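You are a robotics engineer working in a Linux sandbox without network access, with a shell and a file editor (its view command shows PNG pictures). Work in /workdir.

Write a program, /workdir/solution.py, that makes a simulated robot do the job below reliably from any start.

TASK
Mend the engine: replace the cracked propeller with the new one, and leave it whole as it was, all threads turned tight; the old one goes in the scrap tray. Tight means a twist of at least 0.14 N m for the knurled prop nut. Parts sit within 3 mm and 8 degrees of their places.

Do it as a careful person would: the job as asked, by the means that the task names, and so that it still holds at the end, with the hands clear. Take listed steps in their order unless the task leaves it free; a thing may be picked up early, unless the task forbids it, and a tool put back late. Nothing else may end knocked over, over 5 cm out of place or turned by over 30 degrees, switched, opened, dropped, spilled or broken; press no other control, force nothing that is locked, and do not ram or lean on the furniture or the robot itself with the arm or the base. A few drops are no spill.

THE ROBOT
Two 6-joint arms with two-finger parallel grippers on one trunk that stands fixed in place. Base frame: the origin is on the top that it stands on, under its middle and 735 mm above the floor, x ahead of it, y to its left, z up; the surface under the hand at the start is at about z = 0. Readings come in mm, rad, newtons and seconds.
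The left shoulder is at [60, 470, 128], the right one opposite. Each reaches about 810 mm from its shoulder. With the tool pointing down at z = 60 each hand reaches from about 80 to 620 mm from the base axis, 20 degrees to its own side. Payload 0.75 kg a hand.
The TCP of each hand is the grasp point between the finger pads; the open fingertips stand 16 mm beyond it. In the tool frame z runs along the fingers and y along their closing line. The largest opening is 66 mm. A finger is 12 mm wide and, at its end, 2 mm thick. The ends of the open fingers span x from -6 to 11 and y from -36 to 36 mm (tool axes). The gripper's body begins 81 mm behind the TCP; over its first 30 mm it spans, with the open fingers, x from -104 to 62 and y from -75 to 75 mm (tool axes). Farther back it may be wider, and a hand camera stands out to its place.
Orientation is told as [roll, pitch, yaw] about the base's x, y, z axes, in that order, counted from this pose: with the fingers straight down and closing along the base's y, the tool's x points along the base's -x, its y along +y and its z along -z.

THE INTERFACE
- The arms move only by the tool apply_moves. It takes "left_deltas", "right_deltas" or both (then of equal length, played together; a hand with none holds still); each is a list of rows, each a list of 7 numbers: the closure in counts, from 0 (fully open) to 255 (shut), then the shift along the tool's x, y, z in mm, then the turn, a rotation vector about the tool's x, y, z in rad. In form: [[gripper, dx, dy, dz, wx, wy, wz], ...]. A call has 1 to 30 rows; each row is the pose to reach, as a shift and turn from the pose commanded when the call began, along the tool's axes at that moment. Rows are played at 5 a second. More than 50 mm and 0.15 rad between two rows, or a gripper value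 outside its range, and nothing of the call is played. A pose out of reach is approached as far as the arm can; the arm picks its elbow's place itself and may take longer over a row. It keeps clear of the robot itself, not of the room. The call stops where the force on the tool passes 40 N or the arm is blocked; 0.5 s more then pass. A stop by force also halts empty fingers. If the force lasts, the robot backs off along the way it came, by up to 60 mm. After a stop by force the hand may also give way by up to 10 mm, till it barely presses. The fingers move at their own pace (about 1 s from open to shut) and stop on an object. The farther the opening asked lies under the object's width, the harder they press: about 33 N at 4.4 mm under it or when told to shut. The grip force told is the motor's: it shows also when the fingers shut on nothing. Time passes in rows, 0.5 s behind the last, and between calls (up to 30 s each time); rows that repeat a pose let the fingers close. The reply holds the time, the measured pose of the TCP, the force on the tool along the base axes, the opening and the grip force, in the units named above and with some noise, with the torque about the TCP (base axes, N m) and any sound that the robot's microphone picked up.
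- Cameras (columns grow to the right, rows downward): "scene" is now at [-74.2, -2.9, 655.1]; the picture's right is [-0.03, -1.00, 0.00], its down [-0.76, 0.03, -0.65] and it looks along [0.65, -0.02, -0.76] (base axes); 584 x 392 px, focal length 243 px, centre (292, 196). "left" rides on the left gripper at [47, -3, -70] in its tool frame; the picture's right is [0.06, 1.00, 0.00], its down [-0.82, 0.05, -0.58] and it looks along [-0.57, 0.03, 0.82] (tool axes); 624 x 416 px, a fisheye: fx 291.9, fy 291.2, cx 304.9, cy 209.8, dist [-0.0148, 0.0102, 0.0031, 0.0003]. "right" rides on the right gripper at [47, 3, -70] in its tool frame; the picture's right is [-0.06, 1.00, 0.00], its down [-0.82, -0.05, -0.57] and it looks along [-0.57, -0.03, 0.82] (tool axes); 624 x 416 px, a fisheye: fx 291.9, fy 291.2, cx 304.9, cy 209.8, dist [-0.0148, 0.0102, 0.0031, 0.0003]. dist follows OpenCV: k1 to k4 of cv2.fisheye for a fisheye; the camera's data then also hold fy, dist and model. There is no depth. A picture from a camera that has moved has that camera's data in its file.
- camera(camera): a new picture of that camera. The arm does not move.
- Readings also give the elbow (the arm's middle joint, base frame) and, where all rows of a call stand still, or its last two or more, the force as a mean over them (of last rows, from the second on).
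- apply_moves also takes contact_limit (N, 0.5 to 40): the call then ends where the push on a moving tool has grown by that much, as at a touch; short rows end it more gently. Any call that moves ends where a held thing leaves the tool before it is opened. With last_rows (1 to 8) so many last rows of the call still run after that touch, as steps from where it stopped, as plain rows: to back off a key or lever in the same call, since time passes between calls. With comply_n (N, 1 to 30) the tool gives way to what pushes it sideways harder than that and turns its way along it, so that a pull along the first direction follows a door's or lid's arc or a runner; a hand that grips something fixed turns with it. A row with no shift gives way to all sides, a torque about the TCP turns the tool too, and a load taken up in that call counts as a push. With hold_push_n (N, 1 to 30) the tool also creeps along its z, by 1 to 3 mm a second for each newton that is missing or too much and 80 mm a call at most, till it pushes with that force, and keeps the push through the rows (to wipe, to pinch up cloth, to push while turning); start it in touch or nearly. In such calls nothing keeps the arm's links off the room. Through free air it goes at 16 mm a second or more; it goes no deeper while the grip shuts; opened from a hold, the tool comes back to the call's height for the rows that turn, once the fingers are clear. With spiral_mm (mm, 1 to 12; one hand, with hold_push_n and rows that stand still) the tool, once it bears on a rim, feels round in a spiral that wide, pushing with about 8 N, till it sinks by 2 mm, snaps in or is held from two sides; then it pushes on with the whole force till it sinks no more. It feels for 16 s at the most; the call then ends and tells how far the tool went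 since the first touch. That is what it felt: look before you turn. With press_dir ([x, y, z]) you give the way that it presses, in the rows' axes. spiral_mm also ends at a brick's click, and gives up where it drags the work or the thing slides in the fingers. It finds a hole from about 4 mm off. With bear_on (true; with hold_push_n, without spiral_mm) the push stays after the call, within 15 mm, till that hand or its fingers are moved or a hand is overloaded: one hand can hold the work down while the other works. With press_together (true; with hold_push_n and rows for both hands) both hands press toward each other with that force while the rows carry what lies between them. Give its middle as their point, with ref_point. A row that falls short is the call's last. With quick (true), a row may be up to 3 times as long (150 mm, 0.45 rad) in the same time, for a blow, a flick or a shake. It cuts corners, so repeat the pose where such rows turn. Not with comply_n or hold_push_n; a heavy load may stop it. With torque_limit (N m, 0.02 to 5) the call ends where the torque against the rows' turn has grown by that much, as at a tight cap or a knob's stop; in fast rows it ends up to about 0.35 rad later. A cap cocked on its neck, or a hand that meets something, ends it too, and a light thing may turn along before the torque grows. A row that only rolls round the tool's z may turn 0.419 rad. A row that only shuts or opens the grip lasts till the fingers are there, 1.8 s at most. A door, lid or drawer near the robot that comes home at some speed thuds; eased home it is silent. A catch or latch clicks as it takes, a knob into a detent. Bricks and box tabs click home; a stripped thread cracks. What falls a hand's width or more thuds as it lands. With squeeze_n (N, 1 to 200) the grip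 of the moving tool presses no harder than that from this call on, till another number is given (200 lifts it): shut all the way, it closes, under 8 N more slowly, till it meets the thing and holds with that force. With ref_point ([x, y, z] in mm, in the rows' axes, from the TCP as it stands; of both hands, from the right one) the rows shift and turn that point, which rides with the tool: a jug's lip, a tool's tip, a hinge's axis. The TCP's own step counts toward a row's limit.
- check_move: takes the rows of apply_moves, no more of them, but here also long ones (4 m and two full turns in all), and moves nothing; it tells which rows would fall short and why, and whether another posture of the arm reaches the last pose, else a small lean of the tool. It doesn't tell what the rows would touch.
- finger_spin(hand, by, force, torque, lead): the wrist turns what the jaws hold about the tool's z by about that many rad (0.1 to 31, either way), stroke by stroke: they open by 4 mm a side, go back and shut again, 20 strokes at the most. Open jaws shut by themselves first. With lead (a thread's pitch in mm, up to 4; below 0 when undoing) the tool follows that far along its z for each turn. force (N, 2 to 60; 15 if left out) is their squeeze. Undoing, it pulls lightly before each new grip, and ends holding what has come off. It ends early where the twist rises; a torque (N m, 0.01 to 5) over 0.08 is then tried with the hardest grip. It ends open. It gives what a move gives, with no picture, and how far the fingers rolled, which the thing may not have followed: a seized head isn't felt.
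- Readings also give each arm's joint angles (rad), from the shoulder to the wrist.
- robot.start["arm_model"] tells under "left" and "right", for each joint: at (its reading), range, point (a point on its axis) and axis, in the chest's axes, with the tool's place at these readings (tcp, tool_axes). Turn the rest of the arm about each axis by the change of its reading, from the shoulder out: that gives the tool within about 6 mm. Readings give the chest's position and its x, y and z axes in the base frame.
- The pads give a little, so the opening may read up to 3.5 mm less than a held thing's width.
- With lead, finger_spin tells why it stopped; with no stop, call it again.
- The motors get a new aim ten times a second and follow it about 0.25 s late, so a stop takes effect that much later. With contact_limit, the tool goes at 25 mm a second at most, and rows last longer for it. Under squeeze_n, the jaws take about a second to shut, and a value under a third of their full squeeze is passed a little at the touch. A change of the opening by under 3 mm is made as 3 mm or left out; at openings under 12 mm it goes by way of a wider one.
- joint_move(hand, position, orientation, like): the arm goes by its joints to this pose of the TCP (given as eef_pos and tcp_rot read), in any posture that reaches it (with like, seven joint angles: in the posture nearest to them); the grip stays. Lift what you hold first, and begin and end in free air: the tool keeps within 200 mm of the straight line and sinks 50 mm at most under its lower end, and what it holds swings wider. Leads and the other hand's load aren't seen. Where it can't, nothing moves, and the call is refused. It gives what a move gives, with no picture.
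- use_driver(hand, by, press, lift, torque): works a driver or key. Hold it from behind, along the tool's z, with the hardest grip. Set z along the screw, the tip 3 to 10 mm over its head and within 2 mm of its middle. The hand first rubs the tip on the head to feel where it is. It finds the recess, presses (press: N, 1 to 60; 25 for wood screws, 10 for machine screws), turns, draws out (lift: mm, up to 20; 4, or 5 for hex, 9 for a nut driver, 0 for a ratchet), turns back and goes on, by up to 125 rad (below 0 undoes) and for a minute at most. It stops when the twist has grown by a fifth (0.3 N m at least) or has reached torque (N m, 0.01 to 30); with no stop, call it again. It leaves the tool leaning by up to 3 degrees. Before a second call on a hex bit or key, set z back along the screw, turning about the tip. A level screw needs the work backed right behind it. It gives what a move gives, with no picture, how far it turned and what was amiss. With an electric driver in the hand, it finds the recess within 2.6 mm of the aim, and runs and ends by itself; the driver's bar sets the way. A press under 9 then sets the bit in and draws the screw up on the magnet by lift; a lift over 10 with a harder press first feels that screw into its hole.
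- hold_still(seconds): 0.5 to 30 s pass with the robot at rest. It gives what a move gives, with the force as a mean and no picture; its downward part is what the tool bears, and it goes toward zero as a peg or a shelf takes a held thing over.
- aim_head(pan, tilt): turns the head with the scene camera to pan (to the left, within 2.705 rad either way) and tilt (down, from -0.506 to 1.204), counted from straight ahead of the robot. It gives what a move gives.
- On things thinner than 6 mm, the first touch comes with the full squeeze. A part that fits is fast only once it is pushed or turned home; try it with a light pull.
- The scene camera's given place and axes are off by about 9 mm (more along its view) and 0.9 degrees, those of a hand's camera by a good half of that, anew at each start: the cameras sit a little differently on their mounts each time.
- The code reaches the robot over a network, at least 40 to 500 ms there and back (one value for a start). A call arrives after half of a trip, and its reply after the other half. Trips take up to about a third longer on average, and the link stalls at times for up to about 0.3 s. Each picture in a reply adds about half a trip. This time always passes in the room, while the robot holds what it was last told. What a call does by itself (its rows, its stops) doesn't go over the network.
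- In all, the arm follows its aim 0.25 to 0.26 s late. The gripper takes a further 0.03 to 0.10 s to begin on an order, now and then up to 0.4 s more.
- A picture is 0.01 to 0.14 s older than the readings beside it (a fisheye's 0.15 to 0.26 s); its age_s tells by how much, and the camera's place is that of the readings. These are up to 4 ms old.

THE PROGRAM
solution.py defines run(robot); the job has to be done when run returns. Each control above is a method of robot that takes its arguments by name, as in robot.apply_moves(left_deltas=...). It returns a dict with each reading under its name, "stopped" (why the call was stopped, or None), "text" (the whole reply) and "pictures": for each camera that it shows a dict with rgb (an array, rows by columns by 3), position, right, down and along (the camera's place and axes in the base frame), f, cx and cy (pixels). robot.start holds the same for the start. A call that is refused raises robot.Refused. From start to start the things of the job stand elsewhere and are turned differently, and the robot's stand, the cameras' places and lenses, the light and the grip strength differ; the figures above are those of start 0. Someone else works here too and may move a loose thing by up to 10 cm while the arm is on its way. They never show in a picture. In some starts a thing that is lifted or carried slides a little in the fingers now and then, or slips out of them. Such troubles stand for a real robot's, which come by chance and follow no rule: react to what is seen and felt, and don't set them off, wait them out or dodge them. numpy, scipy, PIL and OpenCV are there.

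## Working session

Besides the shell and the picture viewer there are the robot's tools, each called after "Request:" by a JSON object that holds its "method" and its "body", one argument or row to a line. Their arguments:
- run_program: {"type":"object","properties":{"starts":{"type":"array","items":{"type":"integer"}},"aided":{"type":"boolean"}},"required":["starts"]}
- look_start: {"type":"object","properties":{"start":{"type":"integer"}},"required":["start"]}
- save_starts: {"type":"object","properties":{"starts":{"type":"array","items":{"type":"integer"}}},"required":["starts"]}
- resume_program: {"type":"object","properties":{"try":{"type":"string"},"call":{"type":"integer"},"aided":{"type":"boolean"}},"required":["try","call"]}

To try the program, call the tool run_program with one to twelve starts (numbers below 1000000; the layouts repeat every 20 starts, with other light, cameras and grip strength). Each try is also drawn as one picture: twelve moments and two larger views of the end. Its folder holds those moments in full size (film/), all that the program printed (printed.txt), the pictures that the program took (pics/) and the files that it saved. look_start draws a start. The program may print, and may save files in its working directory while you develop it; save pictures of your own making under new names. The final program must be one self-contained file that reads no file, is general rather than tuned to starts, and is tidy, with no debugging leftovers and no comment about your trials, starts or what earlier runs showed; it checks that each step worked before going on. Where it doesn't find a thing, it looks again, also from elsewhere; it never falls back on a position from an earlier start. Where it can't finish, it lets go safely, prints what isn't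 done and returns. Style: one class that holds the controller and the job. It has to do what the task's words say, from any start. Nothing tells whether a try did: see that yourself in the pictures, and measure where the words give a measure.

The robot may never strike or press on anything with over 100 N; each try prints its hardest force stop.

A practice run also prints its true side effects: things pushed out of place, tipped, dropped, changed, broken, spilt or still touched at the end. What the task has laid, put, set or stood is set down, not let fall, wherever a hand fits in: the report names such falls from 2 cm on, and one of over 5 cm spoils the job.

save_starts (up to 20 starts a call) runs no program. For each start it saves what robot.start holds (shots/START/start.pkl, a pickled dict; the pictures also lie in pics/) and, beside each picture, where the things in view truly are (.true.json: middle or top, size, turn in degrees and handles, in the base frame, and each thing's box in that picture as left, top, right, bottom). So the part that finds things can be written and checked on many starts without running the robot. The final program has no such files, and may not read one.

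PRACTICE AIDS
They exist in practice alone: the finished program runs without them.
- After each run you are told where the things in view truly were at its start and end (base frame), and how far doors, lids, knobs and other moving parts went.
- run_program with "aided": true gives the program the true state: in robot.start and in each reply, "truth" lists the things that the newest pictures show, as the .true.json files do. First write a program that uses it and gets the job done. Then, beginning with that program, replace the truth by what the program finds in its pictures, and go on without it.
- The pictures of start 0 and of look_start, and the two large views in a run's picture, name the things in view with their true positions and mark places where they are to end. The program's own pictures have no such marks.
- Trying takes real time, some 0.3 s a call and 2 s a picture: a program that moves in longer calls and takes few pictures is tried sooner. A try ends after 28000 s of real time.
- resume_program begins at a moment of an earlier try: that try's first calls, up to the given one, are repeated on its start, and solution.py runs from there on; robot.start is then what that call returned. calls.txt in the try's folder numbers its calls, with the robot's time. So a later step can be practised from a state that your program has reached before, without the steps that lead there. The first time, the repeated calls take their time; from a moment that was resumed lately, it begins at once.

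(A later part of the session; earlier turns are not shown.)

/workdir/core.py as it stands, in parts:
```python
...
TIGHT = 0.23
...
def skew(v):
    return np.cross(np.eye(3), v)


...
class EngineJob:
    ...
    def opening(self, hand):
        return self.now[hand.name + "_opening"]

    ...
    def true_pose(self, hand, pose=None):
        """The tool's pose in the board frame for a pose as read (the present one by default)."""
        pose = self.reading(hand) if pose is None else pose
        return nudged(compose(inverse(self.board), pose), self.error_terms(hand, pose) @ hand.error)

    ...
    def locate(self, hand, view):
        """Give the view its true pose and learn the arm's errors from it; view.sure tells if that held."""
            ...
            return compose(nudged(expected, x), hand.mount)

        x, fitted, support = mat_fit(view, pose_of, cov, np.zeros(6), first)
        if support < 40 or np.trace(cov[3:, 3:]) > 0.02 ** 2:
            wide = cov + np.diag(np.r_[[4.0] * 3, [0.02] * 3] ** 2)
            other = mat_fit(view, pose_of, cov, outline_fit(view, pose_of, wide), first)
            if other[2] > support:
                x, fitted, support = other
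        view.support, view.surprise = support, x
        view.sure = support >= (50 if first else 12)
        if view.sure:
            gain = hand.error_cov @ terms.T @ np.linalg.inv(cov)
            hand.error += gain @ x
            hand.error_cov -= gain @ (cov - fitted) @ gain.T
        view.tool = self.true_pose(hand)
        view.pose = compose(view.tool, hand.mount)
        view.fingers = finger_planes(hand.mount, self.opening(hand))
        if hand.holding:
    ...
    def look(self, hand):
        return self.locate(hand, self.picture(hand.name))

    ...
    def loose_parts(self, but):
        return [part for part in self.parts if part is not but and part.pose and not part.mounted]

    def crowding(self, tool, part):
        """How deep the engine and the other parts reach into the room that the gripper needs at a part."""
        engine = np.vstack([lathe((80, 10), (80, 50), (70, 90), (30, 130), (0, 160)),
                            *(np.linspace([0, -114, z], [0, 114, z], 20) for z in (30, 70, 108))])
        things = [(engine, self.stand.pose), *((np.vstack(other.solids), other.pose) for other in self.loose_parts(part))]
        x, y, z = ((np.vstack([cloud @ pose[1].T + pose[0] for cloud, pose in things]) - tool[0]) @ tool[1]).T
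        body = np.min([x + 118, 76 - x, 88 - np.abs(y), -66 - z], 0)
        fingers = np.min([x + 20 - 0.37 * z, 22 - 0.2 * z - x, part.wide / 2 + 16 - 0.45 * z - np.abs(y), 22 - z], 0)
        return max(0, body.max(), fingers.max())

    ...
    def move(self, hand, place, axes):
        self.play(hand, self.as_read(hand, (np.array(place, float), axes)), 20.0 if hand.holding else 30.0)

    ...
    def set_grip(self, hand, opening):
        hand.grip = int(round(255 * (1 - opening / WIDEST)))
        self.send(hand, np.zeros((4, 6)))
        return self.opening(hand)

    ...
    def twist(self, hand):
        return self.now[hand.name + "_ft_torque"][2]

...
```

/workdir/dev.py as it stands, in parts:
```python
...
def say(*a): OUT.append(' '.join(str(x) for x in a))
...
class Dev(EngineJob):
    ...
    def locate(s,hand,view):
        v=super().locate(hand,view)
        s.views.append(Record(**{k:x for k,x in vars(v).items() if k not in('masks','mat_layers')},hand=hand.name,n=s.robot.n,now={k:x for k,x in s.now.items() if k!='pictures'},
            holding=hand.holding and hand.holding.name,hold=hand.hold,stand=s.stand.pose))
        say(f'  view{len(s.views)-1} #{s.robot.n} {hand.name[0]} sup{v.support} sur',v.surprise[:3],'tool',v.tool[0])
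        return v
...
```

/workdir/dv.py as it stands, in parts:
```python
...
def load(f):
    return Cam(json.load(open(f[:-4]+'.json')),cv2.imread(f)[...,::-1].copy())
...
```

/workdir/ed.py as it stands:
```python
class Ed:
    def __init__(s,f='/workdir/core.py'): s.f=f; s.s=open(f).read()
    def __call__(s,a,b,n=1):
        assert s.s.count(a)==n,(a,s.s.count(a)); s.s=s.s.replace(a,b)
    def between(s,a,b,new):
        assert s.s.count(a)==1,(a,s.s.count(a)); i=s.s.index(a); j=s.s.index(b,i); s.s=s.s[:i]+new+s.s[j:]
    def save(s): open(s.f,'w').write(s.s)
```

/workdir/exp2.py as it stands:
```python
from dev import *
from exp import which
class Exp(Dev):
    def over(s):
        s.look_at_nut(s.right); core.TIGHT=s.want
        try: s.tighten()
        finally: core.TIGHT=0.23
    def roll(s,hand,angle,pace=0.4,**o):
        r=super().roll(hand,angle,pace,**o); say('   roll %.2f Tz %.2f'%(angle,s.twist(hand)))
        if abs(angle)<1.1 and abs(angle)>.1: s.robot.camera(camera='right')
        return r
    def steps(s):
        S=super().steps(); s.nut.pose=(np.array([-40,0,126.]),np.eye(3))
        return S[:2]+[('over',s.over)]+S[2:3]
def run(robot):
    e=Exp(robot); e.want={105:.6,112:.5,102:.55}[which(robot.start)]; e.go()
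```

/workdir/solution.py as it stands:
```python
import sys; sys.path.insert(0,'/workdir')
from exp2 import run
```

```bash
cd /workdir && d=runs/036_start105; sed -n 195,345p $d/dev.txt | grep -v TRUE | sed 's/  */ /g' | cut -c1-140; echo ......; sed -n 674,716p $d/dev.txt | sed 's/  */ /g'| cut -c1-190; cat $d/printed.txt
```

```text
 lower True [-39.6 1.2 151. ] goal [-39.2 1.3 150.2] drag 2.5
 #141 r [-39.7 1.2 151.4] cz11 Fz 0.8 Tz -0.02 op 34.7 
 #142 r [-39.8 1. 152.5] cz10 Fz 1.2 Tz -0.03 op 34.7 
 roll -1.97 Tz -0.03
 view12 #143 r sup62 sur [0.8 0.3 1. ] tool [-39. 1.4 153.6]
 see prop nut True [-38.5 1.5 126.7] y-1.3 | stand [-38.7 1.5 12. ] y-1.3
 #144 r [-38.6 1.9 153. ] cz8 Fz 1.7 Tz -0.02 op 34.7 
 #145 r [-38.9 1.3 149. ] cz10 Fz 3.2 Tz -0.01 op 34.7 
 #146 r [-38.9 1.3 149.2] cz9 Fz 0.5 Tz -0.06 op 21.1 
 !! #147 stopped in row 2 (right hand): the torque grew by the amount asked; the commanded pose is now the measured one ['stopped in row 2 (
 #147 r [-38. 1.8 149.1] cz0 Fz 6.3 Tz -0.14 op 21.4 {'torque_limit': 0.1}
 roll 3.93 Tz -0.14
 #148 r [-38. 1.8 149.2] cz-0 Fz 0.4 Tz 0.25 op 21.1 
 roll 0.05 Tz 0.25
 #149 r [-38.4 1.7 149.2] cz-0 Fz -0.5 Tz 0.44 op 21.4 
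 roll 0.05 Tz 0.44
 #150 r [-38.1 1.7 149.2] cz-0 Fz 2.0 Tz 0.5 op 21.4 
 roll 0.05 Tz 0.50
 #151 r [-37.6 1.8 149.2] cz-0 Fz 0.9 Tz 0.47 op 21.7 
 roll 0.05 Tz 0.47
 #152 r [-38.9 0.9 149.4] cz-0 Fz 1.6 Tz 0.43 op 22.0 
 roll 0.05 Tz 0.43
 #153 r [-38.4 0.9 149.4] cz-0 Fz 0.2 Tz 0.43 op 22.0 
 roll 0.05 Tz 0.43
 #154 r [-37.8 0.8 149.3] cz-0 Fz 7.5 Tz 0.34 op 22.3 
 roll 0.05 Tz 0.34
 #155 r [-36.2 0.7 149.4] cz-0 Fz 3.9 Tz 0.1 op 21.7 
 roll 0.05 Tz 0.10
 #156 r [-31.9 -1.9 150.3] cz-1 Fz 0.4 Tz 0.05 op 16.7 
 roll 0.05 Tz 0.05
 #157 r [-31.4 -2.6 150.3] cz-1 Fz 0.2 Tz 0.03 op 15.8 
 roll 0.05 Tz 0.03
 draw_up False friction 0.05
 #158 r [-37.8 1.4 150.3] cz-1 Fz 0.4 Tz 0.01 op 34.7 
 #159 r [-38.1 1.4 149.8] cz-1 Fz -1.0 Tz 0.01 op 34.7 
 roll -0.51 Tz 0.01
 view13 #161 r sup59 sur [-0.1 -0. -0.3] tool [-38.2 1.4 149.5]
 see prop nut True [-41.9 -1.1 126.7] y-3.5 | stand [-42. -1.3 12. ] y-3.5
 #162 r [-39.5 0.1 145.2] cz3 Fz 1.8 Tz -0.02 op 34.7 
 #163 r [-40.1 -0.5 141.2] cz7 Fz 1.1 Tz -0.03 op 34.7 
 #164 r [-41.2 -1.4 141.5] cz10 Fz -1.2 Tz 0.0 op 34.7 
 #165 r [-41.4 -1.5 142. ] cz11 Fz -1.0 Tz 0.0 op 34.7 
 #166 r [-41.8 -1.8 145.1] cz10 Fz -3.4 Tz 0.0 op 34.7 
 #167 r [-42.2 -1.4 145.5] cz10 Fz 0.0 Tz 0.03 op 21.4 
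 !! #168 stopped in row 2 (right hand): the torque grew by the amount asked; the commanded pose is now the measured one ['stopped in row 2 (
 #168 r [-42.3 -1.3 145.5] cz0 Fz 7.3 Tz -0.25 op 21.1 {'torque_limit': 0.1}
 roll 3.93 Tz -0.25
 #169 r [-42.3 -1.3 145.5] cz0 Fz -0.2 Tz 0.16 op 21.1 
 roll 0.05 Tz 0.16
 #170 r [-42.2 -1.2 145.5] cz0 Fz 5.2 Tz 0.39 op 21.4 
 roll 0.05 Tz 0.39
 #171 r [-42.1 -1.1 145.5] cz0 Fz 3.8 Tz 0.5 op 21.4 
 roll 0.05 Tz 0.50
 #172 r [-43.2 -1.5 145.6] cz-0 Fz 0.2 Tz 0.42 op 21.4 
 roll 0.05 Tz 0.42
 #173 r [-42.9 -1.5 145.5] cz0 Fz 0.3 Tz 0.54 op 21.7 
 roll 0.05 Tz 0.54
 #174 r [-42.4 -1.5 145.5] cz0 Fz -0.1 Tz 0.47 op 22.0 
 roll 0.05 Tz 0.47
 #175 r [-41.6 -1.6 145.2] cz0 Fz 6.9 Tz 0.35 op 22.3 
 roll 0.05 Tz 0.35
 #176 r [-41.1 -1.6 145.2] cz0 Fz 4.3 Tz 0.38 op 22.3 
 roll 0.05 Tz 0.38
 #177 r [-40.7 -2. 145.5] cz0 Fz 1.2 Tz 0.33 op 22.6 
 roll 0.05 Tz 0.33
 #178 r [-40. -2.3 145.4] cz0 Fz -1.7 Tz 0.17 op 22.0 
 roll 0.05 Tz 0.17
 #179 r [-39. -3.2 145.8] cz-0 Fz 6.5 Tz 0.08 op 21.7 
 roll 0.05 Tz 0.08
 #180 r [-38.6 -3.6 145.8] cz-0 Fz 4.8 Tz 0.04 op 21.1 
 roll 0.05 Tz 0.04
 #181 r [-38.2 -3.6 145.5] cz0 Fz 2.5 Tz 0.07 op 20.8 
 roll 0.05 Tz 0.07
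 draw_up False friction 0.05
 #182 r [-41.1 -1.4 145. ] cz0 Fz 2.0 Tz 0.01 op 35.0 
 #183 r [-41.4 -1.8 143.9] cz2 Fz -0.3 Tz 0.0 op 35.0 
 roll -0.67 Tz 0.00
 view14 #185 r sup54 sur [ 0. -0.1 -0. ] tool [-41.3 -1.8 143.8]
 see prop nut True [-43.5 -2.1 126.5] y-6.5 | stand [-43.5 -2.3 12. ] y-6.5
 #186 r [-42. -1.4 143.7] cz3 Fz 1.6 Tz -0.02 op 35.0 
 #187 r [-42.5 -2.2 142.6] cz5 Fz 0.9 Tz -0.01 op 35.0 
 #188 r [-42.8 -2.5 142.2] cz8 Fz 0.9 Tz -0.01 op 35.0 
 #189 r [-43.2 -2.7 142.4] cz9 Fz 1.7 Tz 0.03 op 35.0 
 #190 r [-43. -1.8 144.3] cz9 Fz 2.9 Tz 0.02 op 35.0 
 #191 r [-43.7 -1.5 144.8] cz10 Fz 1.9 Tz 0.0 op 35.0 
 #192 r [-43.7 -2.1 145.7] cz10 Fz 0.4 Tz -0.02 op 35.0 
 #193 r [-44.5 -2.5 146.2] cz9 Fz -1.9 Tz -0.02 op 21.7 
 !! #194 stopped in row 3 (right hand): the torque grew by the amount asked; the commanded pose is now the measured one ['stopped in row 3 (
 #194 r [-44.7 -2.6 146.3] cz0 Fz 0.4 Tz -0.25 op 21.1 {'torque_limit': 0.1}
 roll 3.93 Tz -0.25
 #195 r [-44.8 -2.6 146.3] cz0 Fz 6.1 Tz 0.19 op 21.1 
 roll 0.05 Tz 0.19
 #196 r [-44.8 -2.5 146.3] cz0 Fz 4.7 Tz 0.27 op 21.1 
 roll 0.05 Tz 0.27
 #197 r [-44.8 -2.4 146.2] cz0 Fz 4.7 Tz 0.31 op 21.1 
 roll 0.05 Tz 0.31
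 #198 r [-44.5 -2.3 146.2] cz0 Fz 2.9 Tz 0.48 op 21.4 
 roll 0.05 Tz 0.48
 #199 r [-45.5 -2.5 146.3] cz0 Fz 0.8 Tz 0.44 op 21.4 
 roll 0.05 Tz 0.44
 #200 r [-45.2 -2.5 146.3] cz0 Fz 0.4 Tz 0.58 op 21.4 
 roll 0.05 Tz 0.58
 #201 r [-44.4 -2.6 146. ] cz0 Fz 0.6 Tz 0.49 op 22.0 
 roll 0.05 Tz 0.49
 #202 r [-44. -2.7 146.1] cz0 Fz 0.0 Tz 0.48 op 22.3 
 roll 0.05 Tz 0.48
 #203 r [-45.9 -3.2 146. ] cz0 Fz 2.7 Tz 0.37 op 22.3 
 roll 0.05 Tz 0.37
 #204 r [-45.4 -3.4 145.9] cz0 Fz 0.1 Tz 0.43 op 22.3 
 roll 0.05 Tz 0.43
 #205 r [-44.5 -3.6 146.2] cz0 Fz -0.2 Tz 0.39 op 22.6 
 roll 0.05 Tz 0.39
 #206 r [-44. -4.2 146. ] cz0 Fz 2.6 Tz 0.31 op 22.6 
 roll 0.05 Tz 0.31
 #207 r [-43. -4.7 146.1] cz0 Fz 6.1 Tz 0.21 op 22.0 
 roll 0.05 Tz 0.21
 #208 r [-42.3 -5.4 146.1] cz0 Fz -0.1 Tz 0.08 op 21.4 
 roll 0.05 Tz 0.08
 #209 r [-42. -5.8 146.1] cz0 Fz -0.1 Tz 0.09 op 21.1 
 roll 0.05 Tz 0.09
 #210 r [-41.5 -6.4 145.9] cz0 Fz -0.6 Tz 0.13 op 20.8 
 roll 0.05 Tz 0.13
 draw_up False friction 0.05
 #211 r [-42.3 -4.5 145.8] cz0 Fz 2.5 Tz 0.0 op 35.0 
 #212 r [-43.8 -3.6 145.5] cz1 Fz -0.3 Tz 0.04 op 35.0 
 roll -0.88 Tz 0.04
......
 #388 r [-48.8 -6.6 145.2] cz-0 Fz 0.3 Tz 0.39 op 21.7 
 roll 0.05 Tz 0.39
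 #389 r [-48.3 -6.8 145.2] cz-0 Fz 1.1 Tz 0.4 op 22.0 
 roll 0.05 Tz 0.40
 #390 r [-47.8 -7.1 145.2] cz-0 Fz 0.2 Tz 0.36 op 22.0 
 roll 0.05 Tz 0.36
 #391 r [-46.9 -7.8 145. ] cz0 Fz -0.9 Tz 0.15 op 22.0 
 roll 0.05 Tz 0.15
 #392 r [-46.6 -8.2 145. ] cz0 Fz -0.6 Tz 0.24 op 21.7 
 roll 0.05 Tz 0.24
 #393 r [-40.5 -11.2 145.7] cz-1 Fz 0.3 Tz 0.02 op 16.1 
 roll 0.05 Tz 0.02
 #394 r [-40.3 -11.3 145.7] cz-1 Fz 1.7 Tz 0.33 op 15.8 
 roll 0.05 Tz 0.33
 #395 r [-40.2 -11.6 145.7] cz-1 Fz 0.7 Tz 0.51 op 15.8 
 roll 0.05 Tz 0.51
 draw_up False friction 0.05
 #396 l [-50. 280.7 240.3] cz-0 Fz 0.8 Tz 0.03 op 0.0 
 #397 l [-50. 280.7 240.2] cz0 Fz 1.9 Tz 0.02 op 0.0 
 TRUE #398 engine stand [-55. -4. 12. -24. 0.]
 TRUE #398 knurled prop nut [-54. -5. 126. -23. 0.]
 view25 #398 l sup85 sur [0.3 0.1 0.1] tool [-49.7 280.7 240.3]
 !! #399 stopped in row 1 (right hand): the held thing left the tool; the commanded pose is now the measured one ['stopped in row 1 (right hand): the held thing left the tool; the commanded 
 #399 l [-49.8 279.8 239.1] cz0 Fz -0.8 Tz 0.03 op 0.0 
 #400 l [-71.3 73.9 61.6] cz-2 Fz 2.8 Tz 0.19 op 0.0 
 #401 l [-80.5 196. 143.5] cz0 Fz -2.2 Tz 0.07 op 0.0 
 #402 l [-77.9 206.3 144.9] cz94 Fz -5.4 Tz 0.02 op 0.0 
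 #403 l [-78.3 206.4 144.7] cz95 Fz 1.2 Tz 0.07 op 66.0 
 #404 l [-78.8 236.3 70.7] cz129 Fz -0.7 Tz 0.17 op 66.0 
 #405 l [-74.8 216.8 119.9] cz119 Fz 0.2 Tz 0.03 op 66.0 
 SETBACK the left arm was stopped: stopped in row 1 (right hand): the held thing left the tool; the commanded pose is now the measured one
 #406 r [-37.4 -12.6 147.4] cz-2 Fz -2.5 Tz 0.01 op 12.1 
 #407 r [-37.6 -12.9 151.5] cz-1 Fz -2.9 Tz 0.0 op 12.1 
 #408 r [-37.9 -13.3 156.1] cz-1 Fz -2.2 Tz -0.03 op 12.1 
 #409 r [-37.5 -12.7 163.5] cz-3 Fz -3.9 Tz 0.06 op 12.1 
 #410 r [-37.4 -12.7 169.5] cz-4 Fz -3.2 Tz 0.01 op 12.1 
 #411 r [-37.1 -12.3 174.6] cz-5 Fz -3.4 Tz 0.04 op 12.1 
 #412 r [-37.6 -12.6 178.8] cz-4 Fz -3.8 Tz 0.01 op 12.1 
 #413 r [-37.3 -12.2 183.7] cz-4 Fz -3.9 Tz 0.0 op 12.1 
 #414 r [-28.2 -19. 205. ] cz-5 Fz -5.2 Tz 0.0 op 12.1 
== end #414 t605 real 1278
Trying again: the left arm was stopped: stopped in row 1 (right hand): the held thing left the tool; the commanded pose is now the measured one
Trying again: the left hand does not follow
Trying again: the left hand does not follow
Trying again: the left hand does not follow
Trying again: the left hand does not follow
Trying again: the left hand does not follow
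Trying again: the left hand does not follow
Trying again: the left hand does not follow
Stopped: too many setbacks. Not done: over; take the nut off.
The left hand is not clear: the left hand does not follow.
```

```bash
cd /workdir && python3 -c "
import pickle,numpy as np
np.set_printoptions(suppress=True,precision=2,linewidth=200)
L=pickle.load(open('runs/036_start105/log.pkl','rb'))
for n,k,a,o in L:
    if 395<=n<=406:
        r=a.get('left_deltas') or a.get('right_deltas')
        print(n,k,len(r) if r else '',np.array(o['left_joint angles']),o['left_eef_pos'],[l for l in o['text'].split('\n') if not l.startswith(('left','right','chest','head','clock'))])
import glob
s=pickle.load(open(glob.glob('shots/*/start.pkl')[0],'rb'))
print(np.array(s['arm_model']['left']['range']))
"; grep -l "^      #.* l .*op 0.0" runs/0*/dev.txt | head -20
```

```text
395 apply_moves 2 [ 0.66 -0.08  0.    1.63  0.02  1.6   2.22] [320.4, 261.6, 240.3] []
396 apply_moves 4 [ 0.66 -0.08  0.    1.63  0.02  1.6   2.22] [320.4, 261.6, 240.2] []
397 apply_moves 14 [ 0.66 -0.08  0.    1.63  0.02  1.6   0.65] [320.4, 261.6, 240.1] []
runs/029_start106/dev.txt
runs/031_start102/dev.txt
runs/031_start103/dev.txt
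runs/031_start105/dev.txt
runs/031_start112/dev.txt
runs/033_start105/dev.txt
runs/033_start107/dev.txt
runs/036_start105/dev.txtTraceback (most recent call last):
  File "<string>", line 8, in <module>
    print(n,k,len(r) if r else '',np.array(o['left_joint angles']),o['left_eef_pos'],[l for l in o['text'].split('\n') if not l.startswith(('left','right','chest','head','clock'))])
                                           ~^^^^^^^^^^^^^^^^^^^^^
KeyError: 'left_joint angles'
```

```bash
cd /workdir && python3 -c "
import pickle,numpy as np
np.set_printoptions(suppress=True,precision=2,linewidth=200)
for run,lo,hi in (('036_start105',395,406),('033_start105',0,9999),('031_start102',0,9999)):
  L=pickle.load(open('runs/%s/log.pkl'%run,'rb'))
  print(run)
  for n,k,a,o in L:
    if lo<=n<=hi and 'left_deltas' in a and len(a['left_deltas'])>4 and a['left_deltas'][0][0]==255 or lo and lo<=n<=hi and 'left_deltas' in a:
        r=a.get('left_deltas')
        print(n,k,len(r) if r else '',np.array(o['left_joint angles']),o['left_eef_pos'],[l for l in o['text'].split('\n') if not l.startswith(('left','right','chest','head','clock'))])
import glob
s=pickle.load(open(glob.glob('shots/*/start.pkl')[0],'rb'))
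print(np.array(s['arm_model']['left']['range']).T)
" | cut -c1-150 | head -50
```

```text
036_start105
396 apply_moves 4 [ 0.66 -0.08  0.    1.63  0.02  1.6   2.22] [320.4, 261.6, 240.2] []
397 apply_moves 14 [ 0.66 -0.08  0.    1.63  0.02  1.6   0.65] [320.4, 261.6, 240.1] []
399 apply_moves 22 [ 0.67 -0.08  0.    1.63  0.01  1.59  0.63] [320.3, 260.7, 238.8] ['stopped in row 1 (right hand): the held thing left the tool; th
400 apply_moves 21 [ 1.07  0.21  0.    2.14 -1.84  0.07  0.31] [303.6, 57.2, 61.5] []
401 apply_moves 7 [ 0.84 -0.29  0.    2.4  -2.65 -0.25  0.98] [293.6, 177.5, 144.5] []
402 apply_moves 22 [ 0.86 -0.31  0.    2.39 -3.06 -0.28  1.57] [295.5, 187.3, 145.8] []
403 apply_moves 4 [ 0.86 -0.31  0.    2.39 -3.05 -0.28  1.56] [295.2, 187.4, 145.6] []
404 apply_moves 20 [ 0.51  0.12  0.    2.09 -2.48 -1.07 -1.65] [295.6, 215.9, 71.6] []
405 apply_moves 20 [ 0.83 -0.18  0.    2.21 -3.06 -0.65 -2.39] [298.1, 196.9, 120.4] []
033_start105
43 apply_moves 14 [ 0.67 -0.08  0.    1.62  0.01  1.61  0.65] [320.1, 261.9, 240.0] []
45 apply_moves 19 [ 1.13 -0.27  0.    2.38 -0.93  0.48 -0.32] [280.7, 176.3, 141.4] []
47 apply_moves 7 [ 1.25  0.26  0.    2.07 -1.35  0.48  0.23] [292.2, 55.5, 58.3] []
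49 apply_moves 5 [ 1.25  0.3   0.    2.01 -1.31  0.48  0.18] [297.0, 41.3, 59.4] []
97 apply_moves 7 [ 1.13 -0.26  0.    2.37 -0.95  0.48 -0.3 ] [281.5, 174.7, 140.8] []
98 apply_moves 19 [ 0.67 -0.09  0.    1.64  0.02  1.6   0.65] [318.3, 262.2, 239.7] []
412 apply_moves 14 [0.4  0.29 0.   1.38 0.52 1.3  1.87] [462.0, 195.3, 195.7] []
031_start102
37 apply_moves 5 [ 1.29  0.41  0.    1.81 -1.17  0.52  0.01] [292.5, -12.7, 62.3] []
87 apply_moves 7 [ 1.21 -0.12  0.    2.22 -0.99  0.52 -0.25] [278.9, 120.6, 143.7] []
88 apply_moves 19 [0.78 0.01 0.   1.52 0.01 1.6  0.73] [318.7, 213.9, 238.9] []
[[-3.05 -1.82  0.    0.03 -3.05 -1.83 -3.05]
 [ 3.05  1.22  0.    3.11  3.05  2.2   3.05]]
```

```bash
cd /workdir && cp core.py core_v7.py && python3 - <<'E'
from ed import Ed
rep=Ed()
rep('''        self.set_grip(left, 0)
        try:
            for pose in way_in:
                self.move(left, *pose)
                self.look(left)
''','''        way_out = []
        self.set_grip(left, 0)
        try:
            for pose in way_in:
                self.move(left, *pose)
                way_out.insert(0, pose)
                self.look(left)
''')
rep('''            for pose in reversed(way_in):
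''','''            for pose in way_out:
''')
rep('''            if -3.5 < self.set_grip(hand, 0) - self.nut.width < 1.5:
                return
''','''            self.set_grip(hand, 0)
            if self.has_nut(hand):
                return
''')
rep('''    def grip_nut(self, hand, yaw):
''','''    def has_nut(self, hand):
        return -3.5 < self.opening(hand) - self.nut.width < 1.5

    def grip_nut(self, hand, yaw):
''')
rep('''            if not tight and self.twist(hand) > friction + TIGHT / 2:
''','''            if not tight and self.has_nut(hand) and self.twist(hand) > friction + TIGHT / 2:
''')
rep('''            twists.append(self.twist(hand) - friction)
            if len(twists) > 1 and np.mean(twists[-2:]) > TIGHT:
                return True
            if len(twists) > 2 and np.mean(twists[-3:]) < 0.04:
                break
''','''            twists.append(self.twist(hand) - friction)
            if not self.has_nut(hand) or len(twists) > 2 and np.mean(twists[-3:]) < 0.04:
                break
            if len(twists) > 1 and np.mean(twists[-2:]) > TIGHT:
                return True
''')
rep.save()
E
awk 'length>120{print FILENAME": "FNR": "length}' core.py; python3 -m pyflakes core.py 2>&1 | head; grep -n "Tz" runs/034_start20[2-5]/dev.txt | awk '{print}' | grep -c . ; for s in 202 203 204 205 206 207 208 209 210 211 212 213; do awk '/^== s8/{on=1}/^== s9/{on=0} on' runs/034_start$s/dev.txt | grep -B7 'draw_up True' | grep -o 'Tz [-0-9.]* op [0-9.]*' | tr '\n' ' ' | sed 's/Tz //g; s/ op /\//g'; echo; done
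```

```text
core.py: 885: 122
python3.13: No module named pyflakes
2716
-0.21/21.2 0.26/21.2 0.29/21.2 0.3/21.2 
0.14/21.2 0.23/21.2 0.31/21.2 0.3/21.2 
0.25/21.3 0.26/21.3 0.26/21.3 0.33/21.3 
0.24/21.1 0.28/21.1 0.26/21.1 0.31/21.1 
0.21/21.1 0.22/21.1 0.29/21.1 0.31/21.1 
0.2/21.2 0.22/21.2 0.26/21.2 0.29/21.2 
0.17/21.3 0.26/21.3 0.31/21.3 0.3/21.3 
0.16/21.1 0.24/21.1 0.27/21.1 0.31/21.1 
0.22/21.2 0.18/21.2 0.28/21.2 0.31/21.2 
0.11/21.1 0.26/21.1 0.28/21.1 0.27/21.1 
0.24/21.2 0.21/21.2 0.24/21.2 0.29/21.2 
0.24/21.2 0.22/21.2 0.28/21.2 0.28/21.2 
```

```bash
cd /workdir && python3 - <<'E'
from ed import Ed
rep=Ed()
rep('''        things = [(engine, self.stand.pose), *((np.vstack(other.solids), other.pose) for other in self.loose_parts(part))]
''','''        things = [(np.vstack(other.solids), other.pose) for other in self.loose_parts(part)]
        things.append((engine, self.stand.pose))
''')
rep('''        view.support, view.surprise = support, x
''','')
rep.save()
s=open('dev.py').read()
s=s.replace("""say(f'  view{len(s.views)-1} #{s.robot.n} {hand.name[0]} sup{v.support} sur',v.surprise[:3],'tool',v.tool[0])""","""say(f'  view{len(s.views)-1} #{s.robot.n} {hand.name[0]} sure {v.sure} sur',v.tool[0]-before,'tool',v.tool[0])""")
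s=s.replace("        v=super().locate(hand,view)\n","        before=s.true_pose(hand)[0]; v=super().locate(hand,view)\n")
open('dev.py','w').write(s)
E
awk 'length>120{print FILENAME": "FNR": "length}' core.py
python3 - <<'E'
import ast,re
src=open('/workdir/core.py').read(); t=ast.parse(src)
names=[n.name for n in ast.walk(t) if isinstance(n,(ast.FunctionDef,ast.ClassDef))]+[x.id for n in t.body if isinstance(n,ast.Assign) for x in n.targets]
print('unused:',[n for n in names if len(re.findall(r'\b%s\b'%n,src))<2])
attrs=set(re.findall(r'\.(\w+)\s*=[^=]',src))|set(re.findall(r'(\w+)=',src))
print('attrs once:',[a for a in attrs if len(re.findall(r'\b%s\b'%a,src))<2])
E
cp core.py solution.py; grep -n "fp.py\|def \|argv" fp.py | head; cat summ.py | head -30
```

```text
unused: ['skew', '__init__']
attrs once: ['torque_limit', 'returnPoints', 'endpoint', 'borderType']
5:def one(d):
17:    for i,v in list(enumerate(V))[2::int(sys.argv[3])]:
22:        for name in sys.argv[2].split(','):
34:    D=[d for r in sys.argv[1].split(',') for d in sorted(glob.glob('runs/%03d_*'%int(r)))]
37:    for name in sys.argv[2].split(','):
import sys,glob,re
for d in sorted(glob.glob('/workdir/runs/%03d_*'%int(sys.argv[1])),key=lambda d:int(d.split('start')[1])):
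    try: L=open(d+'/dev.txt').read().split('\n')
    except: print(d,'no log'); continue
    out=[]; st=''; last=''
    for l in L:
        m=re.search(r'(?:stand|see engine True) \[\s*(\S+)\s+(\S+)\s+\S+\s*\] y(\S+)',l)
        if m: st=tuple(map(float,m.groups()))
        if l.startswith('=='):
            if st and (not last or max(abs(a-b) for a,b in zip(st,last))>1.5): out.append('(%.0f,%.0f,%.0f°)'%st); last=st
            out.append(l.split()[1] if 'end' not in l else l[3:])
        elif 'FEEL' in l: out.append('FEEL')
        elif 'SETBACK' in l: out.append('<'+l.strip()[8:60]+'>')
        elif '!!' in l and not re.search('pop|snap|torque grew',l): out.append(re.sub(' +',' ',l)[3:70])
        elif re.search(r'see .* False',l): out.append('miss:'+l.split()[1]+l.split()[2][:4])
    print(d.split('start')[1]+':',' '.join(out)[:int(sys.argv[2]) if len(sys.argv)>2 else 600])
```

```bash
cd /workdir && python3 - <<'E'
from ed import Ed
rep=Ed()
rep('''def skew(v):
    return np.cross(np.eye(3), v)


''','')
rep.save()
E
cp core.py solution.py; python3 -c "import solution; print('ok')"
```

```text
ok
```

Request:
{"method": "run_program", "body": {
  "starts": [300,301,302,303,304,305,306,307,308,309,310,311],
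  "aided": false
}}

```text
start 300: the program ran to its end; ended at 964 s after 760 calls; force stops 0; side effects: none; picture: runs/037_start300/film.png
truly, at the start (base frame, mm): engine stand middle [327.0, -10.0, 77.0], turned -89.0 degrees; new propeller middle [442.0, -229.0, 26.0], turned -89.0 degrees; spinner cone middle [329.0, -10.0, 140.0], turned -89.0 degrees; cracked propeller middle [329.0, -10.0, 115.0], turned -89.0 degrees; scrap tray top [457.0, 196.0, 16.0], turned -89.0 degrees; teal project board middle [369.0, -10.0, 14.0], turned -89.0 degrees; scrap tray middle [457.0, 196.0, 23.0], turned -89.0 degrees; engine leaflet middle [646.0, -109.0, 133.0], turned -90.0 degrees
truly, at the end (base frame, mm): engine stand middle [323.0, -20.0, 77.0], turned -91.0 degrees; new propeller middle [326.0, -20.0, 115.0], turned -92.0 degrees; spinner cone middle [325.0, -20.0, 140.0], turned -91.0 degrees; cracked propeller middle [457.0, 196.0, 22.0], turned -89.0 degrees; scrap tray top [455.0, 197.0, 16.0], turned -89.0 degrees; scrap tray middle [455.0, 197.0, 23.0], turned -89.0 degrees; teal project board middle [369.0, -10.0, 14.0], turned -89.0 degrees; engine leaflet middle [646.0, -109.0, 133.0], turned -90.0 degrees
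The engine is mended.

start 301: the program ran to its end; ended at 1036 s after 756 calls; force stops 0; side effects: none; picture: runs/037_start301/film.png
truly, at the start (base frame, mm): engine stand middle [328.0, -20.0, 77.0], turned -90.0 degrees; new propeller middle [440.0, -240.0, 26.0], turned -90.0 degrees; spinner cone middle [330.0, -20.0, 140.0], turned -90.0 degrees; cracked propeller middle [330.0, -20.0, 115.0], turned -90.0 degrees; scrap tray top [460.0, 185.0, 16.0], turned -90.0 degrees; teal project board middle [370.0, -20.0, 14.0], turned -90.0 degrees; scrap tray middle [460.0, 185.0, 23.0], turned -90.0 degrees; engine leaflet middle [641.0, -49.0, 133.0], turned -89.0 degrees
truly, at the end (base frame, mm): engine stand middle [327.0, -21.0, 77.0], turned -90.0 degrees; new propeller middle [330.0, -21.0, 115.0], turned -90.0 degrees; spinner cone middle [329.0, -21.0, 140.0], turned -89.0 degrees; cracked propeller middle [460.0, 188.0, 22.0], turned -91.0 degrees; scrap tray top [461.0, 186.0, 16.0], turned -91.0 degrees; scrap tray middle [461.0, 186.0, 23.0], turned -91.0 degrees; teal project board middle [370.0, -20.0, 14.0], turned -90.0 degrees; engine leaflet middle [641.0, -49.0, 133.0], turned -89.0 degrees
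The engine is mended.

start 302: the program ran to its end; ended at 1302 s after 982 calls; force stops 0; side effects: none; picture: runs/037_start302/film.png
truly, at the start (base frame, mm): engine stand middle [328.0, -70.0, 77.0], turned -90.0 degrees; new propeller middle [440.0, -290.0, 26.0], turned -90.0 degrees; spinner cone middle [330.0, -70.0, 140.0], turned -90.0 degrees; cracked propeller middle [330.0, -70.0, 115.0], turned -90.0 degrees; scrap tray top [460.0, 135.0, 16.0], turned -90.0 degrees; teal project board middle [370.0, -70.0, 14.0], turned -90.0 degrees; scrap tray middle [460.0, 135.0, 23.0], turned -90.0 degrees; engine leaflet middle [644.0, -190.0, 133.0], turned -89.0 degrees
truly, at the end (base frame, mm): engine stand middle [326.0, -70.0, 77.0], turned -90.0 degrees; new propeller middle [329.0, -70.0, 115.0], turned -90.0 degrees; prop washer middle [329.0, -70.0, 124.0], turned -89.0 degrees; knurled prop nut middle [328.0, -70.0, 133.0], turned 114.0 degrees; spinner cone middle [328.0, -70.0, 140.0], turned -91.0 degrees; cracked propeller middle [457.0, 137.0, 22.0], turned -90.0 degrees; scrap tray top [454.0, 138.0, 16.0], turned -90.0 degrees; scrap tray middle [454.0, 138.0, 23.0], turned -90.0 degrees; teal project board middle [370.0, -70.0, 14.0], turned -90.0 degrees; engine leaflet middle [644.0, -190.0, 133.0], turned -89.0 degrees; drone prop middle [296.0, 659.0, 219.0], turned -7.0 degrees
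The engine is mended.

start 303: the program ran to its end; ended at 1140 s after 764 calls; force stops 0; side effects: none; picture: runs/037_start303/film.png
truly, at the start (base frame, mm): engine stand middle [332.0, -56.0, 77.0], turned -89.0 degrees; new propeller middle [448.0, -274.0, 26.0], turned -89.0 degrees; spinner cone middle [334.0, -56.0, 140.0], turned -89.0 degrees; cracked propeller middle [334.0, -56.0, 115.0], turned -89.0 degrees; scrap tray top [460.0, 151.0, 16.0], turned -89.0 degrees; teal project board middle [374.0, -55.0, 14.0], turned -89.0 degrees; scrap tray middle [460.0, 151.0, 23.0], turned -89.0 degrees; engine leaflet middle [643.0, -70.0, 133.0], turned -90.0 degrees
truly, at the end (base frame, mm): engine stand middle [331.0, -57.0, 77.0], turned -89.0 degrees; new propeller middle [333.0, -57.0, 115.0], turned -88.0 degrees; spinner cone middle [333.0, -57.0, 140.0], turned -90.0 degrees; cracked propeller middle [458.0, 153.0, 22.0], turned -88.0 degrees; scrap tray top [455.0, 154.0, 16.0], turned -89.0 degrees; scrap tray middle [455.0, 154.0, 23.0], turned -89.0 degrees; teal project board middle [374.0, -55.0, 14.0], turned -89.0 degrees; engine leaflet middle [643.0, -70.0, 133.0], turned -90.0 degrees; drone prop middle [296.0, 659.0, 219.0], turned -7.0 degrees; drone prop middle [410.0, 664.0, 219.0], turned 1.0 degrees
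The engine is mended.

start 304: the program ran to its end; ended at 1025 s after 732 calls; force stops 0; side effects: none; picture: runs/037_start304/film.png
truly, at the start (base frame, mm): engine stand middle [328.0, -20.0, 77.0], turned -90.0 degrees; new propeller middle [440.0, -240.0, 26.0], turned -90.0 degrees; spinner cone middle [330.0, -20.0, 140.0], turned -90.0 degrees; cracked propeller middle [330.0, -20.0, 115.0], turned -90.0 degrees; scrap tray top [460.0, 185.0, 16.0], turned -90.0 degrees; teal project board middle [370.0, -20.0, 14.0], turned -90.0 degrees; scrap tray middle [460.0, 185.0, 23.0], turned -90.0 degrees; engine leaflet middle [643.0, -20.0, 133.0], turned -90.0 degrees
truly, at the end (base frame, mm): engine stand middle [327.0, -22.0, 77.0], turned -90.0 degrees; new propeller middle [330.0, -22.0, 115.0], turned -90.0 degrees; spinner cone middle [329.0, -22.0, 140.0], turned -92.0 degrees; cracked propeller middle [457.0, 184.0, 22.0], turned -89.0 degrees; scrap tray top [454.0, 187.0, 16.0], turned -90.0 degrees; scrap tray middle [454.0, 187.0, 23.0], turned -90.0 degrees; teal project board middle [370.0, -20.0, 14.0], turned -90.0 degrees; engine leaflet middle [643.0, -20.0, 133.0], turned -90.0 degrees
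The engine is mended.

start 305: the program ran to its end; ended at 1028 s after 798 calls; force stops 0; side effects: none; picture: runs/037_start305/film.png
truly, at the start (base frame, mm): engine stand middle [328.0, -20.0, 77.0], turned -90.0 degrees; new propeller middle [440.0, -240.0, 26.0], turned -90.0 degrees; spinner cone middle [330.0, -20.0, 140.0], turned -90.0 degrees; cracked propeller middle [330.0, -20.0, 115.0], turned -90.0 degrees; scrap tray top [460.0, 185.0, 16.0], turned -90.0 degrees; teal project board middle [370.0, -20.0, 14.0], turned -90.0 degrees; scrap tray middle [460.0, 185.0, 23.0], turned -90.0 degrees; engine leaflet middle [639.0, -38.0, 133.0], turned -91.0 degrees
truly, at the end (base frame, mm): engine stand middle [325.0, -27.0, 77.0], turned -93.0 degrees; new propeller middle [327.0, -28.0, 115.0], turned -93.0 degrees; spinner cone middle [327.0, -27.0, 140.0], turned -94.0 degrees; cracked propeller middle [459.0, 185.0, 22.0], turned -89.0 degrees; scrap tray top [457.0, 187.0, 16.0], turned -90.0 degrees; scrap tray middle [457.0, 187.0, 23.0], turned -90.0 degrees; teal project board middle [370.0, -20.0, 14.0], turned -90.0 degrees; engine leaflet middle [639.0, -38.0, 133.0], turned -91.0 degrees
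Trying again: the washer has been moved
Trying again: the prop nut slipped out of the fingers
The engine is mended.

start 306: the program ran to its end; ended at 1021 s after 781 calls; force stops 0; side effects: none; picture: runs/037_start306/film.png
truly, at the start (base frame, mm): engine stand middle [328.0, -20.0, 77.0], turned -90.0 degrees; new propeller middle [440.0, -240.0, 26.0], turned -90.0 degrees; spinner cone middle [330.0, -20.0, 140.0], turned -90.0 degrees; cracked propeller middle [330.0, -20.0, 115.0], turned -90.0 degrees; scrap tray top [460.0, 185.0, 16.0], turned -90.0 degrees; teal project board middle [370.0, -20.0, 14.0], turned -90.0 degrees; scrap tray middle [460.0, 185.0, 23.0], turned -90.0 degrees; engine leaflet middle [643.0, -20.0, 133.0], turned -90.0 degrees
truly, at the end (base frame, mm): engine stand middle [325.0, -28.0, 77.0], turned -92.0 degrees; new propeller middle [327.0, -28.0, 115.0], turned -87.0 degrees; spinner cone middle [327.0, -28.0, 140.0], turned -92.0 degrees; cracked propeller middle [463.0, 186.0, 22.0], turned -90.0 degrees; scrap tray top [461.0, 186.0, 16.0], turned -90.0 degrees; scrap tray middle [461.0, 186.0, 23.0], turned -90.0 degrees; teal project board middle [370.0, -20.0, 14.0], turned -90.0 degrees; engine leaflet middle [643.0, -20.0, 133.0], turned -90.0 degrees
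The engine is mended.

start 307: the program ran to its end; ended at 957 s after 777 calls; force stops 0; side effects: none; picture: runs/037_start307/film.png
truly, at the start (base frame, mm): engine stand middle [328.0, -19.0, 77.0], turned -91.0 degrees; new propeller middle [437.0, -241.0, 26.0], turned -91.0 degrees; spinner cone middle [330.0, -19.0, 140.0], turned -91.0 degrees; cracked propeller middle [330.0, -19.0, 115.0], turned -91.0 degrees; scrap tray top [464.0, 184.0, 16.0], turned -91.0 degrees; teal project board middle [370.0, -20.0, 14.0], turned -91.0 degrees; scrap tray middle [464.0, 184.0, 23.0], turned -91.0 degrees; engine leaflet middle [643.0, -20.0, 133.0], turned -90.0 degrees
truly, at the end (base frame, mm): engine stand middle [325.0, -27.0, 77.0], turned -92.0 degrees; new propeller middle [327.0, -27.0, 115.0], turned -91.0 degrees; spinner cone middle [327.0, -27.0, 140.0], turned -93.0 degrees; cracked propeller middle [462.0, 184.0, 22.0], turned -90.0 degrees; scrap tray top [460.0, 185.0, 16.0], turned -91.0 degrees; scrap tray middle [460.0, 185.0, 23.0], turned -91.0 degrees; teal project board middle [370.0, -20.0, 14.0], turned -91.0 degrees; engine leaflet middle [643.0, -20.0, 133.0], turned -90.0 degrees
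The engine is mended.

start 308: the program ran to its end; ended at 1020 s after 755 calls; force stops 0; side effects: none; picture: runs/037_start308/film.png
truly, at the start (base frame, mm): engine stand middle [329.0, -30.0, 77.0], turned -89.0 degrees; new propeller middle [445.0, -248.0, 26.0], turned -89.0 degrees; spinner cone middle [331.0, -30.0, 140.0], turned -89.0 degrees; cracked propeller middle [331.0, -30.0, 115.0], turned -89.0 degrees; scrap tray top [456.0, 177.0, 16.0], turned -89.0 degrees; teal project board middle [371.0, -29.0, 14.0], turned -89.0 degrees; scrap tray middle [456.0, 177.0, 23.0], turned -89.0 degrees; engine leaflet middle [643.0, -10.0, 133.0], turned -91.0 degrees
truly, at the end (base frame, mm): engine stand middle [325.0, -38.0, 77.0], turned -92.0 degrees; new propeller middle [327.0, -39.0, 115.0], turned -91.0 degrees; spinner cone middle [327.0, -38.0, 140.0], turned -92.0 degrees; cracked propeller middle [459.0, 178.0, 22.0], turned -90.0 degrees; scrap tray top [459.0, 178.0, 16.0], turned -90.0 degrees; scrap tray middle [459.0, 178.0, 23.0], turned -90.0 degrees; teal project board middle [371.0, -29.0, 14.0], turned -89.0 degrees; engine leaflet middle [643.0, -10.0, 133.0], turned -91.0 degrees
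The engine is mended.

start 309: the program ran to its end; ended at 1118 s after 776 calls; force stops 0; side effects: none; picture: runs/037_start309/film.png
truly, at the start (base frame, mm): engine stand middle [329.0, -20.0, 77.0], turned -89.0 degrees; new propeller middle [445.0, -238.0, 26.0], turned -89.0 degrees; spinner cone middle [331.0, -20.0, 140.0], turned -89.0 degrees; cracked propeller middle [331.0, -20.0, 115.0], turned -89.0 degrees; scrap tray top [457.0, 187.0, 16.0], turned -89.0 degrees; teal project board middle [371.0, -20.0, 14.0], turned -89.0 degrees; scrap tray middle [457.0, 187.0, 23.0], turned -89.0 degrees; engine leaflet middle [643.0, -20.0, 133.0], turned -90.0 degrees
truly, at the end (base frame, mm): engine stand middle [323.0, -31.0, 77.0], turned -91.0 degrees; new propeller middle [325.0, -31.0, 115.0], turned -91.0 degrees; spinner cone middle [325.0, -31.0, 140.0], turned -93.0 degrees; cracked propeller middle [459.0, 188.0, 22.0], turned -89.0 degrees; scrap tray top [459.0, 188.0, 16.0], turned -90.0 degrees; scrap tray middle [459.0, 188.0, 23.0], turned -90.0 degrees; teal project board middle [371.0, -20.0, 14.0], turned -89.0 degrees; engine leaflet middle [643.0, -20.0, 133.0], turned -90.0 degrees
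The engine is mended.

start 310: the program ran to its end; ended at 928 s after 754 calls; force stops 0; side effects: none; picture: runs/037_start310/film.png
truly, at the start (base frame, mm): engine stand middle [328.0, -20.0, 77.0], turned -90.0 degrees; new propeller middle [440.0, -240.0, 26.0], turned -90.0 degrees; spinner cone middle [330.0, -20.0, 140.0], turned -90.0 degrees; cracked propeller middle [330.0, -20.0, 115.0], turned -90.0 degrees; scrap tray top [460.0, 185.0, 16.0], turned -90.0 degrees; teal project board middle [370.0, -20.0, 14.0], turned -90.0 degrees; scrap tray middle [460.0, 185.0, 23.0], turned -90.0 degrees; engine leaflet middle [638.0, -37.0, 133.0], turned -91.0 degrees
truly, at the end (base frame, mm): engine stand middle [324.0, -27.0, 77.0], turned -93.0 degrees; new propeller middle [326.0, -27.0, 115.0], turned -93.0 degrees; spinner cone middle [326.0, -27.0, 140.0], turned -93.0 degrees; cracked propeller middle [457.0, 186.0, 22.0], turned -89.0 degrees; scrap tray top [454.0, 186.0, 16.0], turned -90.0 degrees; scrap tray middle [454.0, 186.0, 23.0], turned -90.0 degrees; teal project board middle [370.0, -20.0, 14.0], turned -90.0 degrees; engine leaflet middle [638.0, -37.0, 133.0], turned -91.0 degrees
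The engine is mended.

start 311: the program ran to its end; ended at 989 s after 776 calls; force stops 0; side effects: none; picture: runs/037_start311/film.png
truly, at the start (base frame, mm): engine stand middle [328.0, -70.0, 77.0], turned -90.0 degrees; new propeller middle [440.0, -290.0, 26.0], turned -90.0 degrees; spinner cone middle [330.0, -70.0, 140.0], turned -90.0 degrees; cracked propeller middle [330.0, -70.0, 115.0], turned -90.0 degrees; scrap tray top [460.0, 135.0, 16.0], turned -90.0 degrees; teal project board middle [370.0, -70.0, 14.0], turned -90.0 degrees; scrap tray middle [460.0, 135.0, 23.0], turned -90.0 degrees; engine leaflet middle [638.0, -63.0, 133.0], turned -91.0 degrees
truly, at the end (base frame, mm): engine stand middle [323.0, -78.0, 77.0], turned -90.0 degrees; new propeller middle [325.0, -78.0, 115.0], turned -90.0 degrees; spinner cone middle [325.0, -78.0, 140.0], turned -91.0 degrees; cracked propeller middle [461.0, 137.0, 22.0], turned -90.0 degrees; scrap tray top [461.0, 136.0, 16.0], turned -90.0 degrees; scrap tray middle [461.0, 136.0, 23.0], turned -90.0 degrees; teal project board middle [370.0, -70.0, 14.0], turned -90.0 degrees; engine leaflet middle [638.0, -63.0, 133.0], turned -91.0 degrees
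The engine is mended.
```

View /workdir/runs/037_start305/film.png

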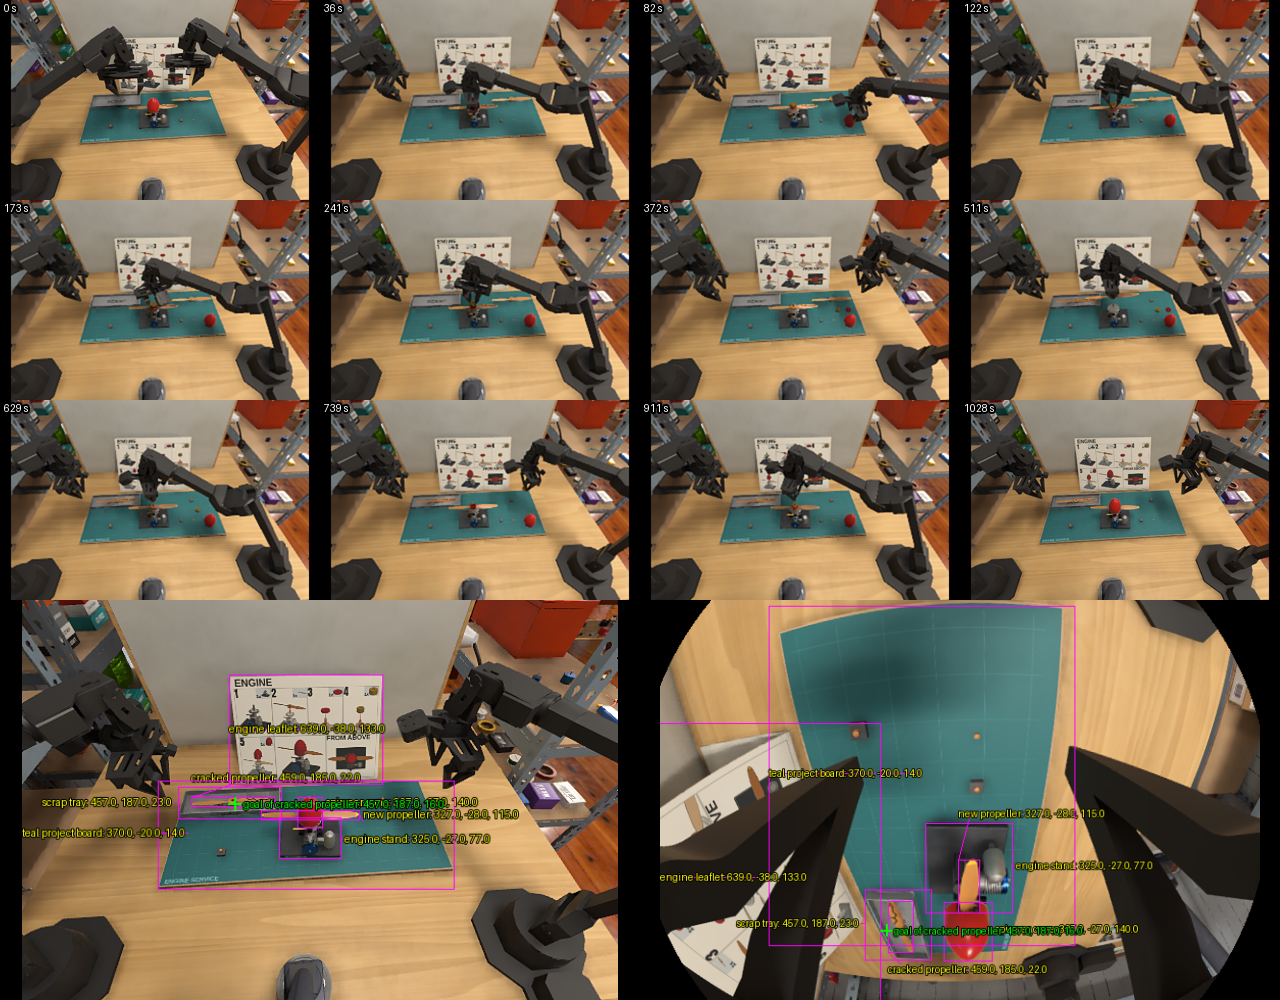

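```bash
cd /workdir && ls runs/037_start305 runs/037_start305/pics | head -120 | tr '\n' ' '; echo; head -3 runs/037_start305/calls.txt | cut -c1-300; grep -n -i "stop\|left the\|thud" runs/037_start305/calls.txt | cut -c1-200 | head -20
```

```text
runs/037_start305: calls.txt film film.png pics printed.txt solution.py  runs/037_start305/pics: 000_left.json 000_left.png 000_right.json 000_right.png 000_scene.json 000_scene.png 004_right.json 004_right.png 005_right.json 005_right.png 006_right.json 006_right.png 010_right.json 010_right.png 045_right.json 045_right.png 083_right.json 083_right.png 090_right.json 090_right.png 102_right.json 102_right.png 107_right.json 107_right.png 112_right.json 112_right.png 123_right.json 123_right.png 137_right.json 137_right.png 148_right.json 148_right.png 157_right.json 157_right.png 163_right.json 163_right.png 170_right.json 170_right.png 176_right.json 176_right.png 182_right.json 182_right.png 188_right.json 188_right.png 196_right.json 196_right.png 205_right.json 205_right.png 217_right.json 217_right.png 238_right.json 238_right.png 261_right.json 261_right.png 267_right.json 267_right.png 288_right.json 288_right.png 310_right.json 310_right.png 315_left.json 315_left.png 316_left.json 316_left.png 320_left.json 320_left.png 355_left.json 355_left.png 356_left.json 356_left.png 402_left.json 402_left.png 408_right.json 408_right.png 423_right.json 423_right.png 434_right.json 434_right.png 443_right.json 443_right.png 466_right.json 466_right.png 476_right.json 476_right.png 481_right.json 481_right.png 495_right.json 495_right.png 511_right.json 511_right.png 525_right.json 525_right.png 535_right.json 535_right.png 543_right.json 543_right.png 561_right.json 561_right.png 569_right.json 569_right.png 575_right.json 575_right.png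 589_right.json 589_right.png 611_right.json 611_right.png 614_right.json 614_right.png 628_right.json 628_right.png 639_right.json 
1 3.9 s apply_moves
2 7.3 s apply_moves
3 7.4 s camera
```

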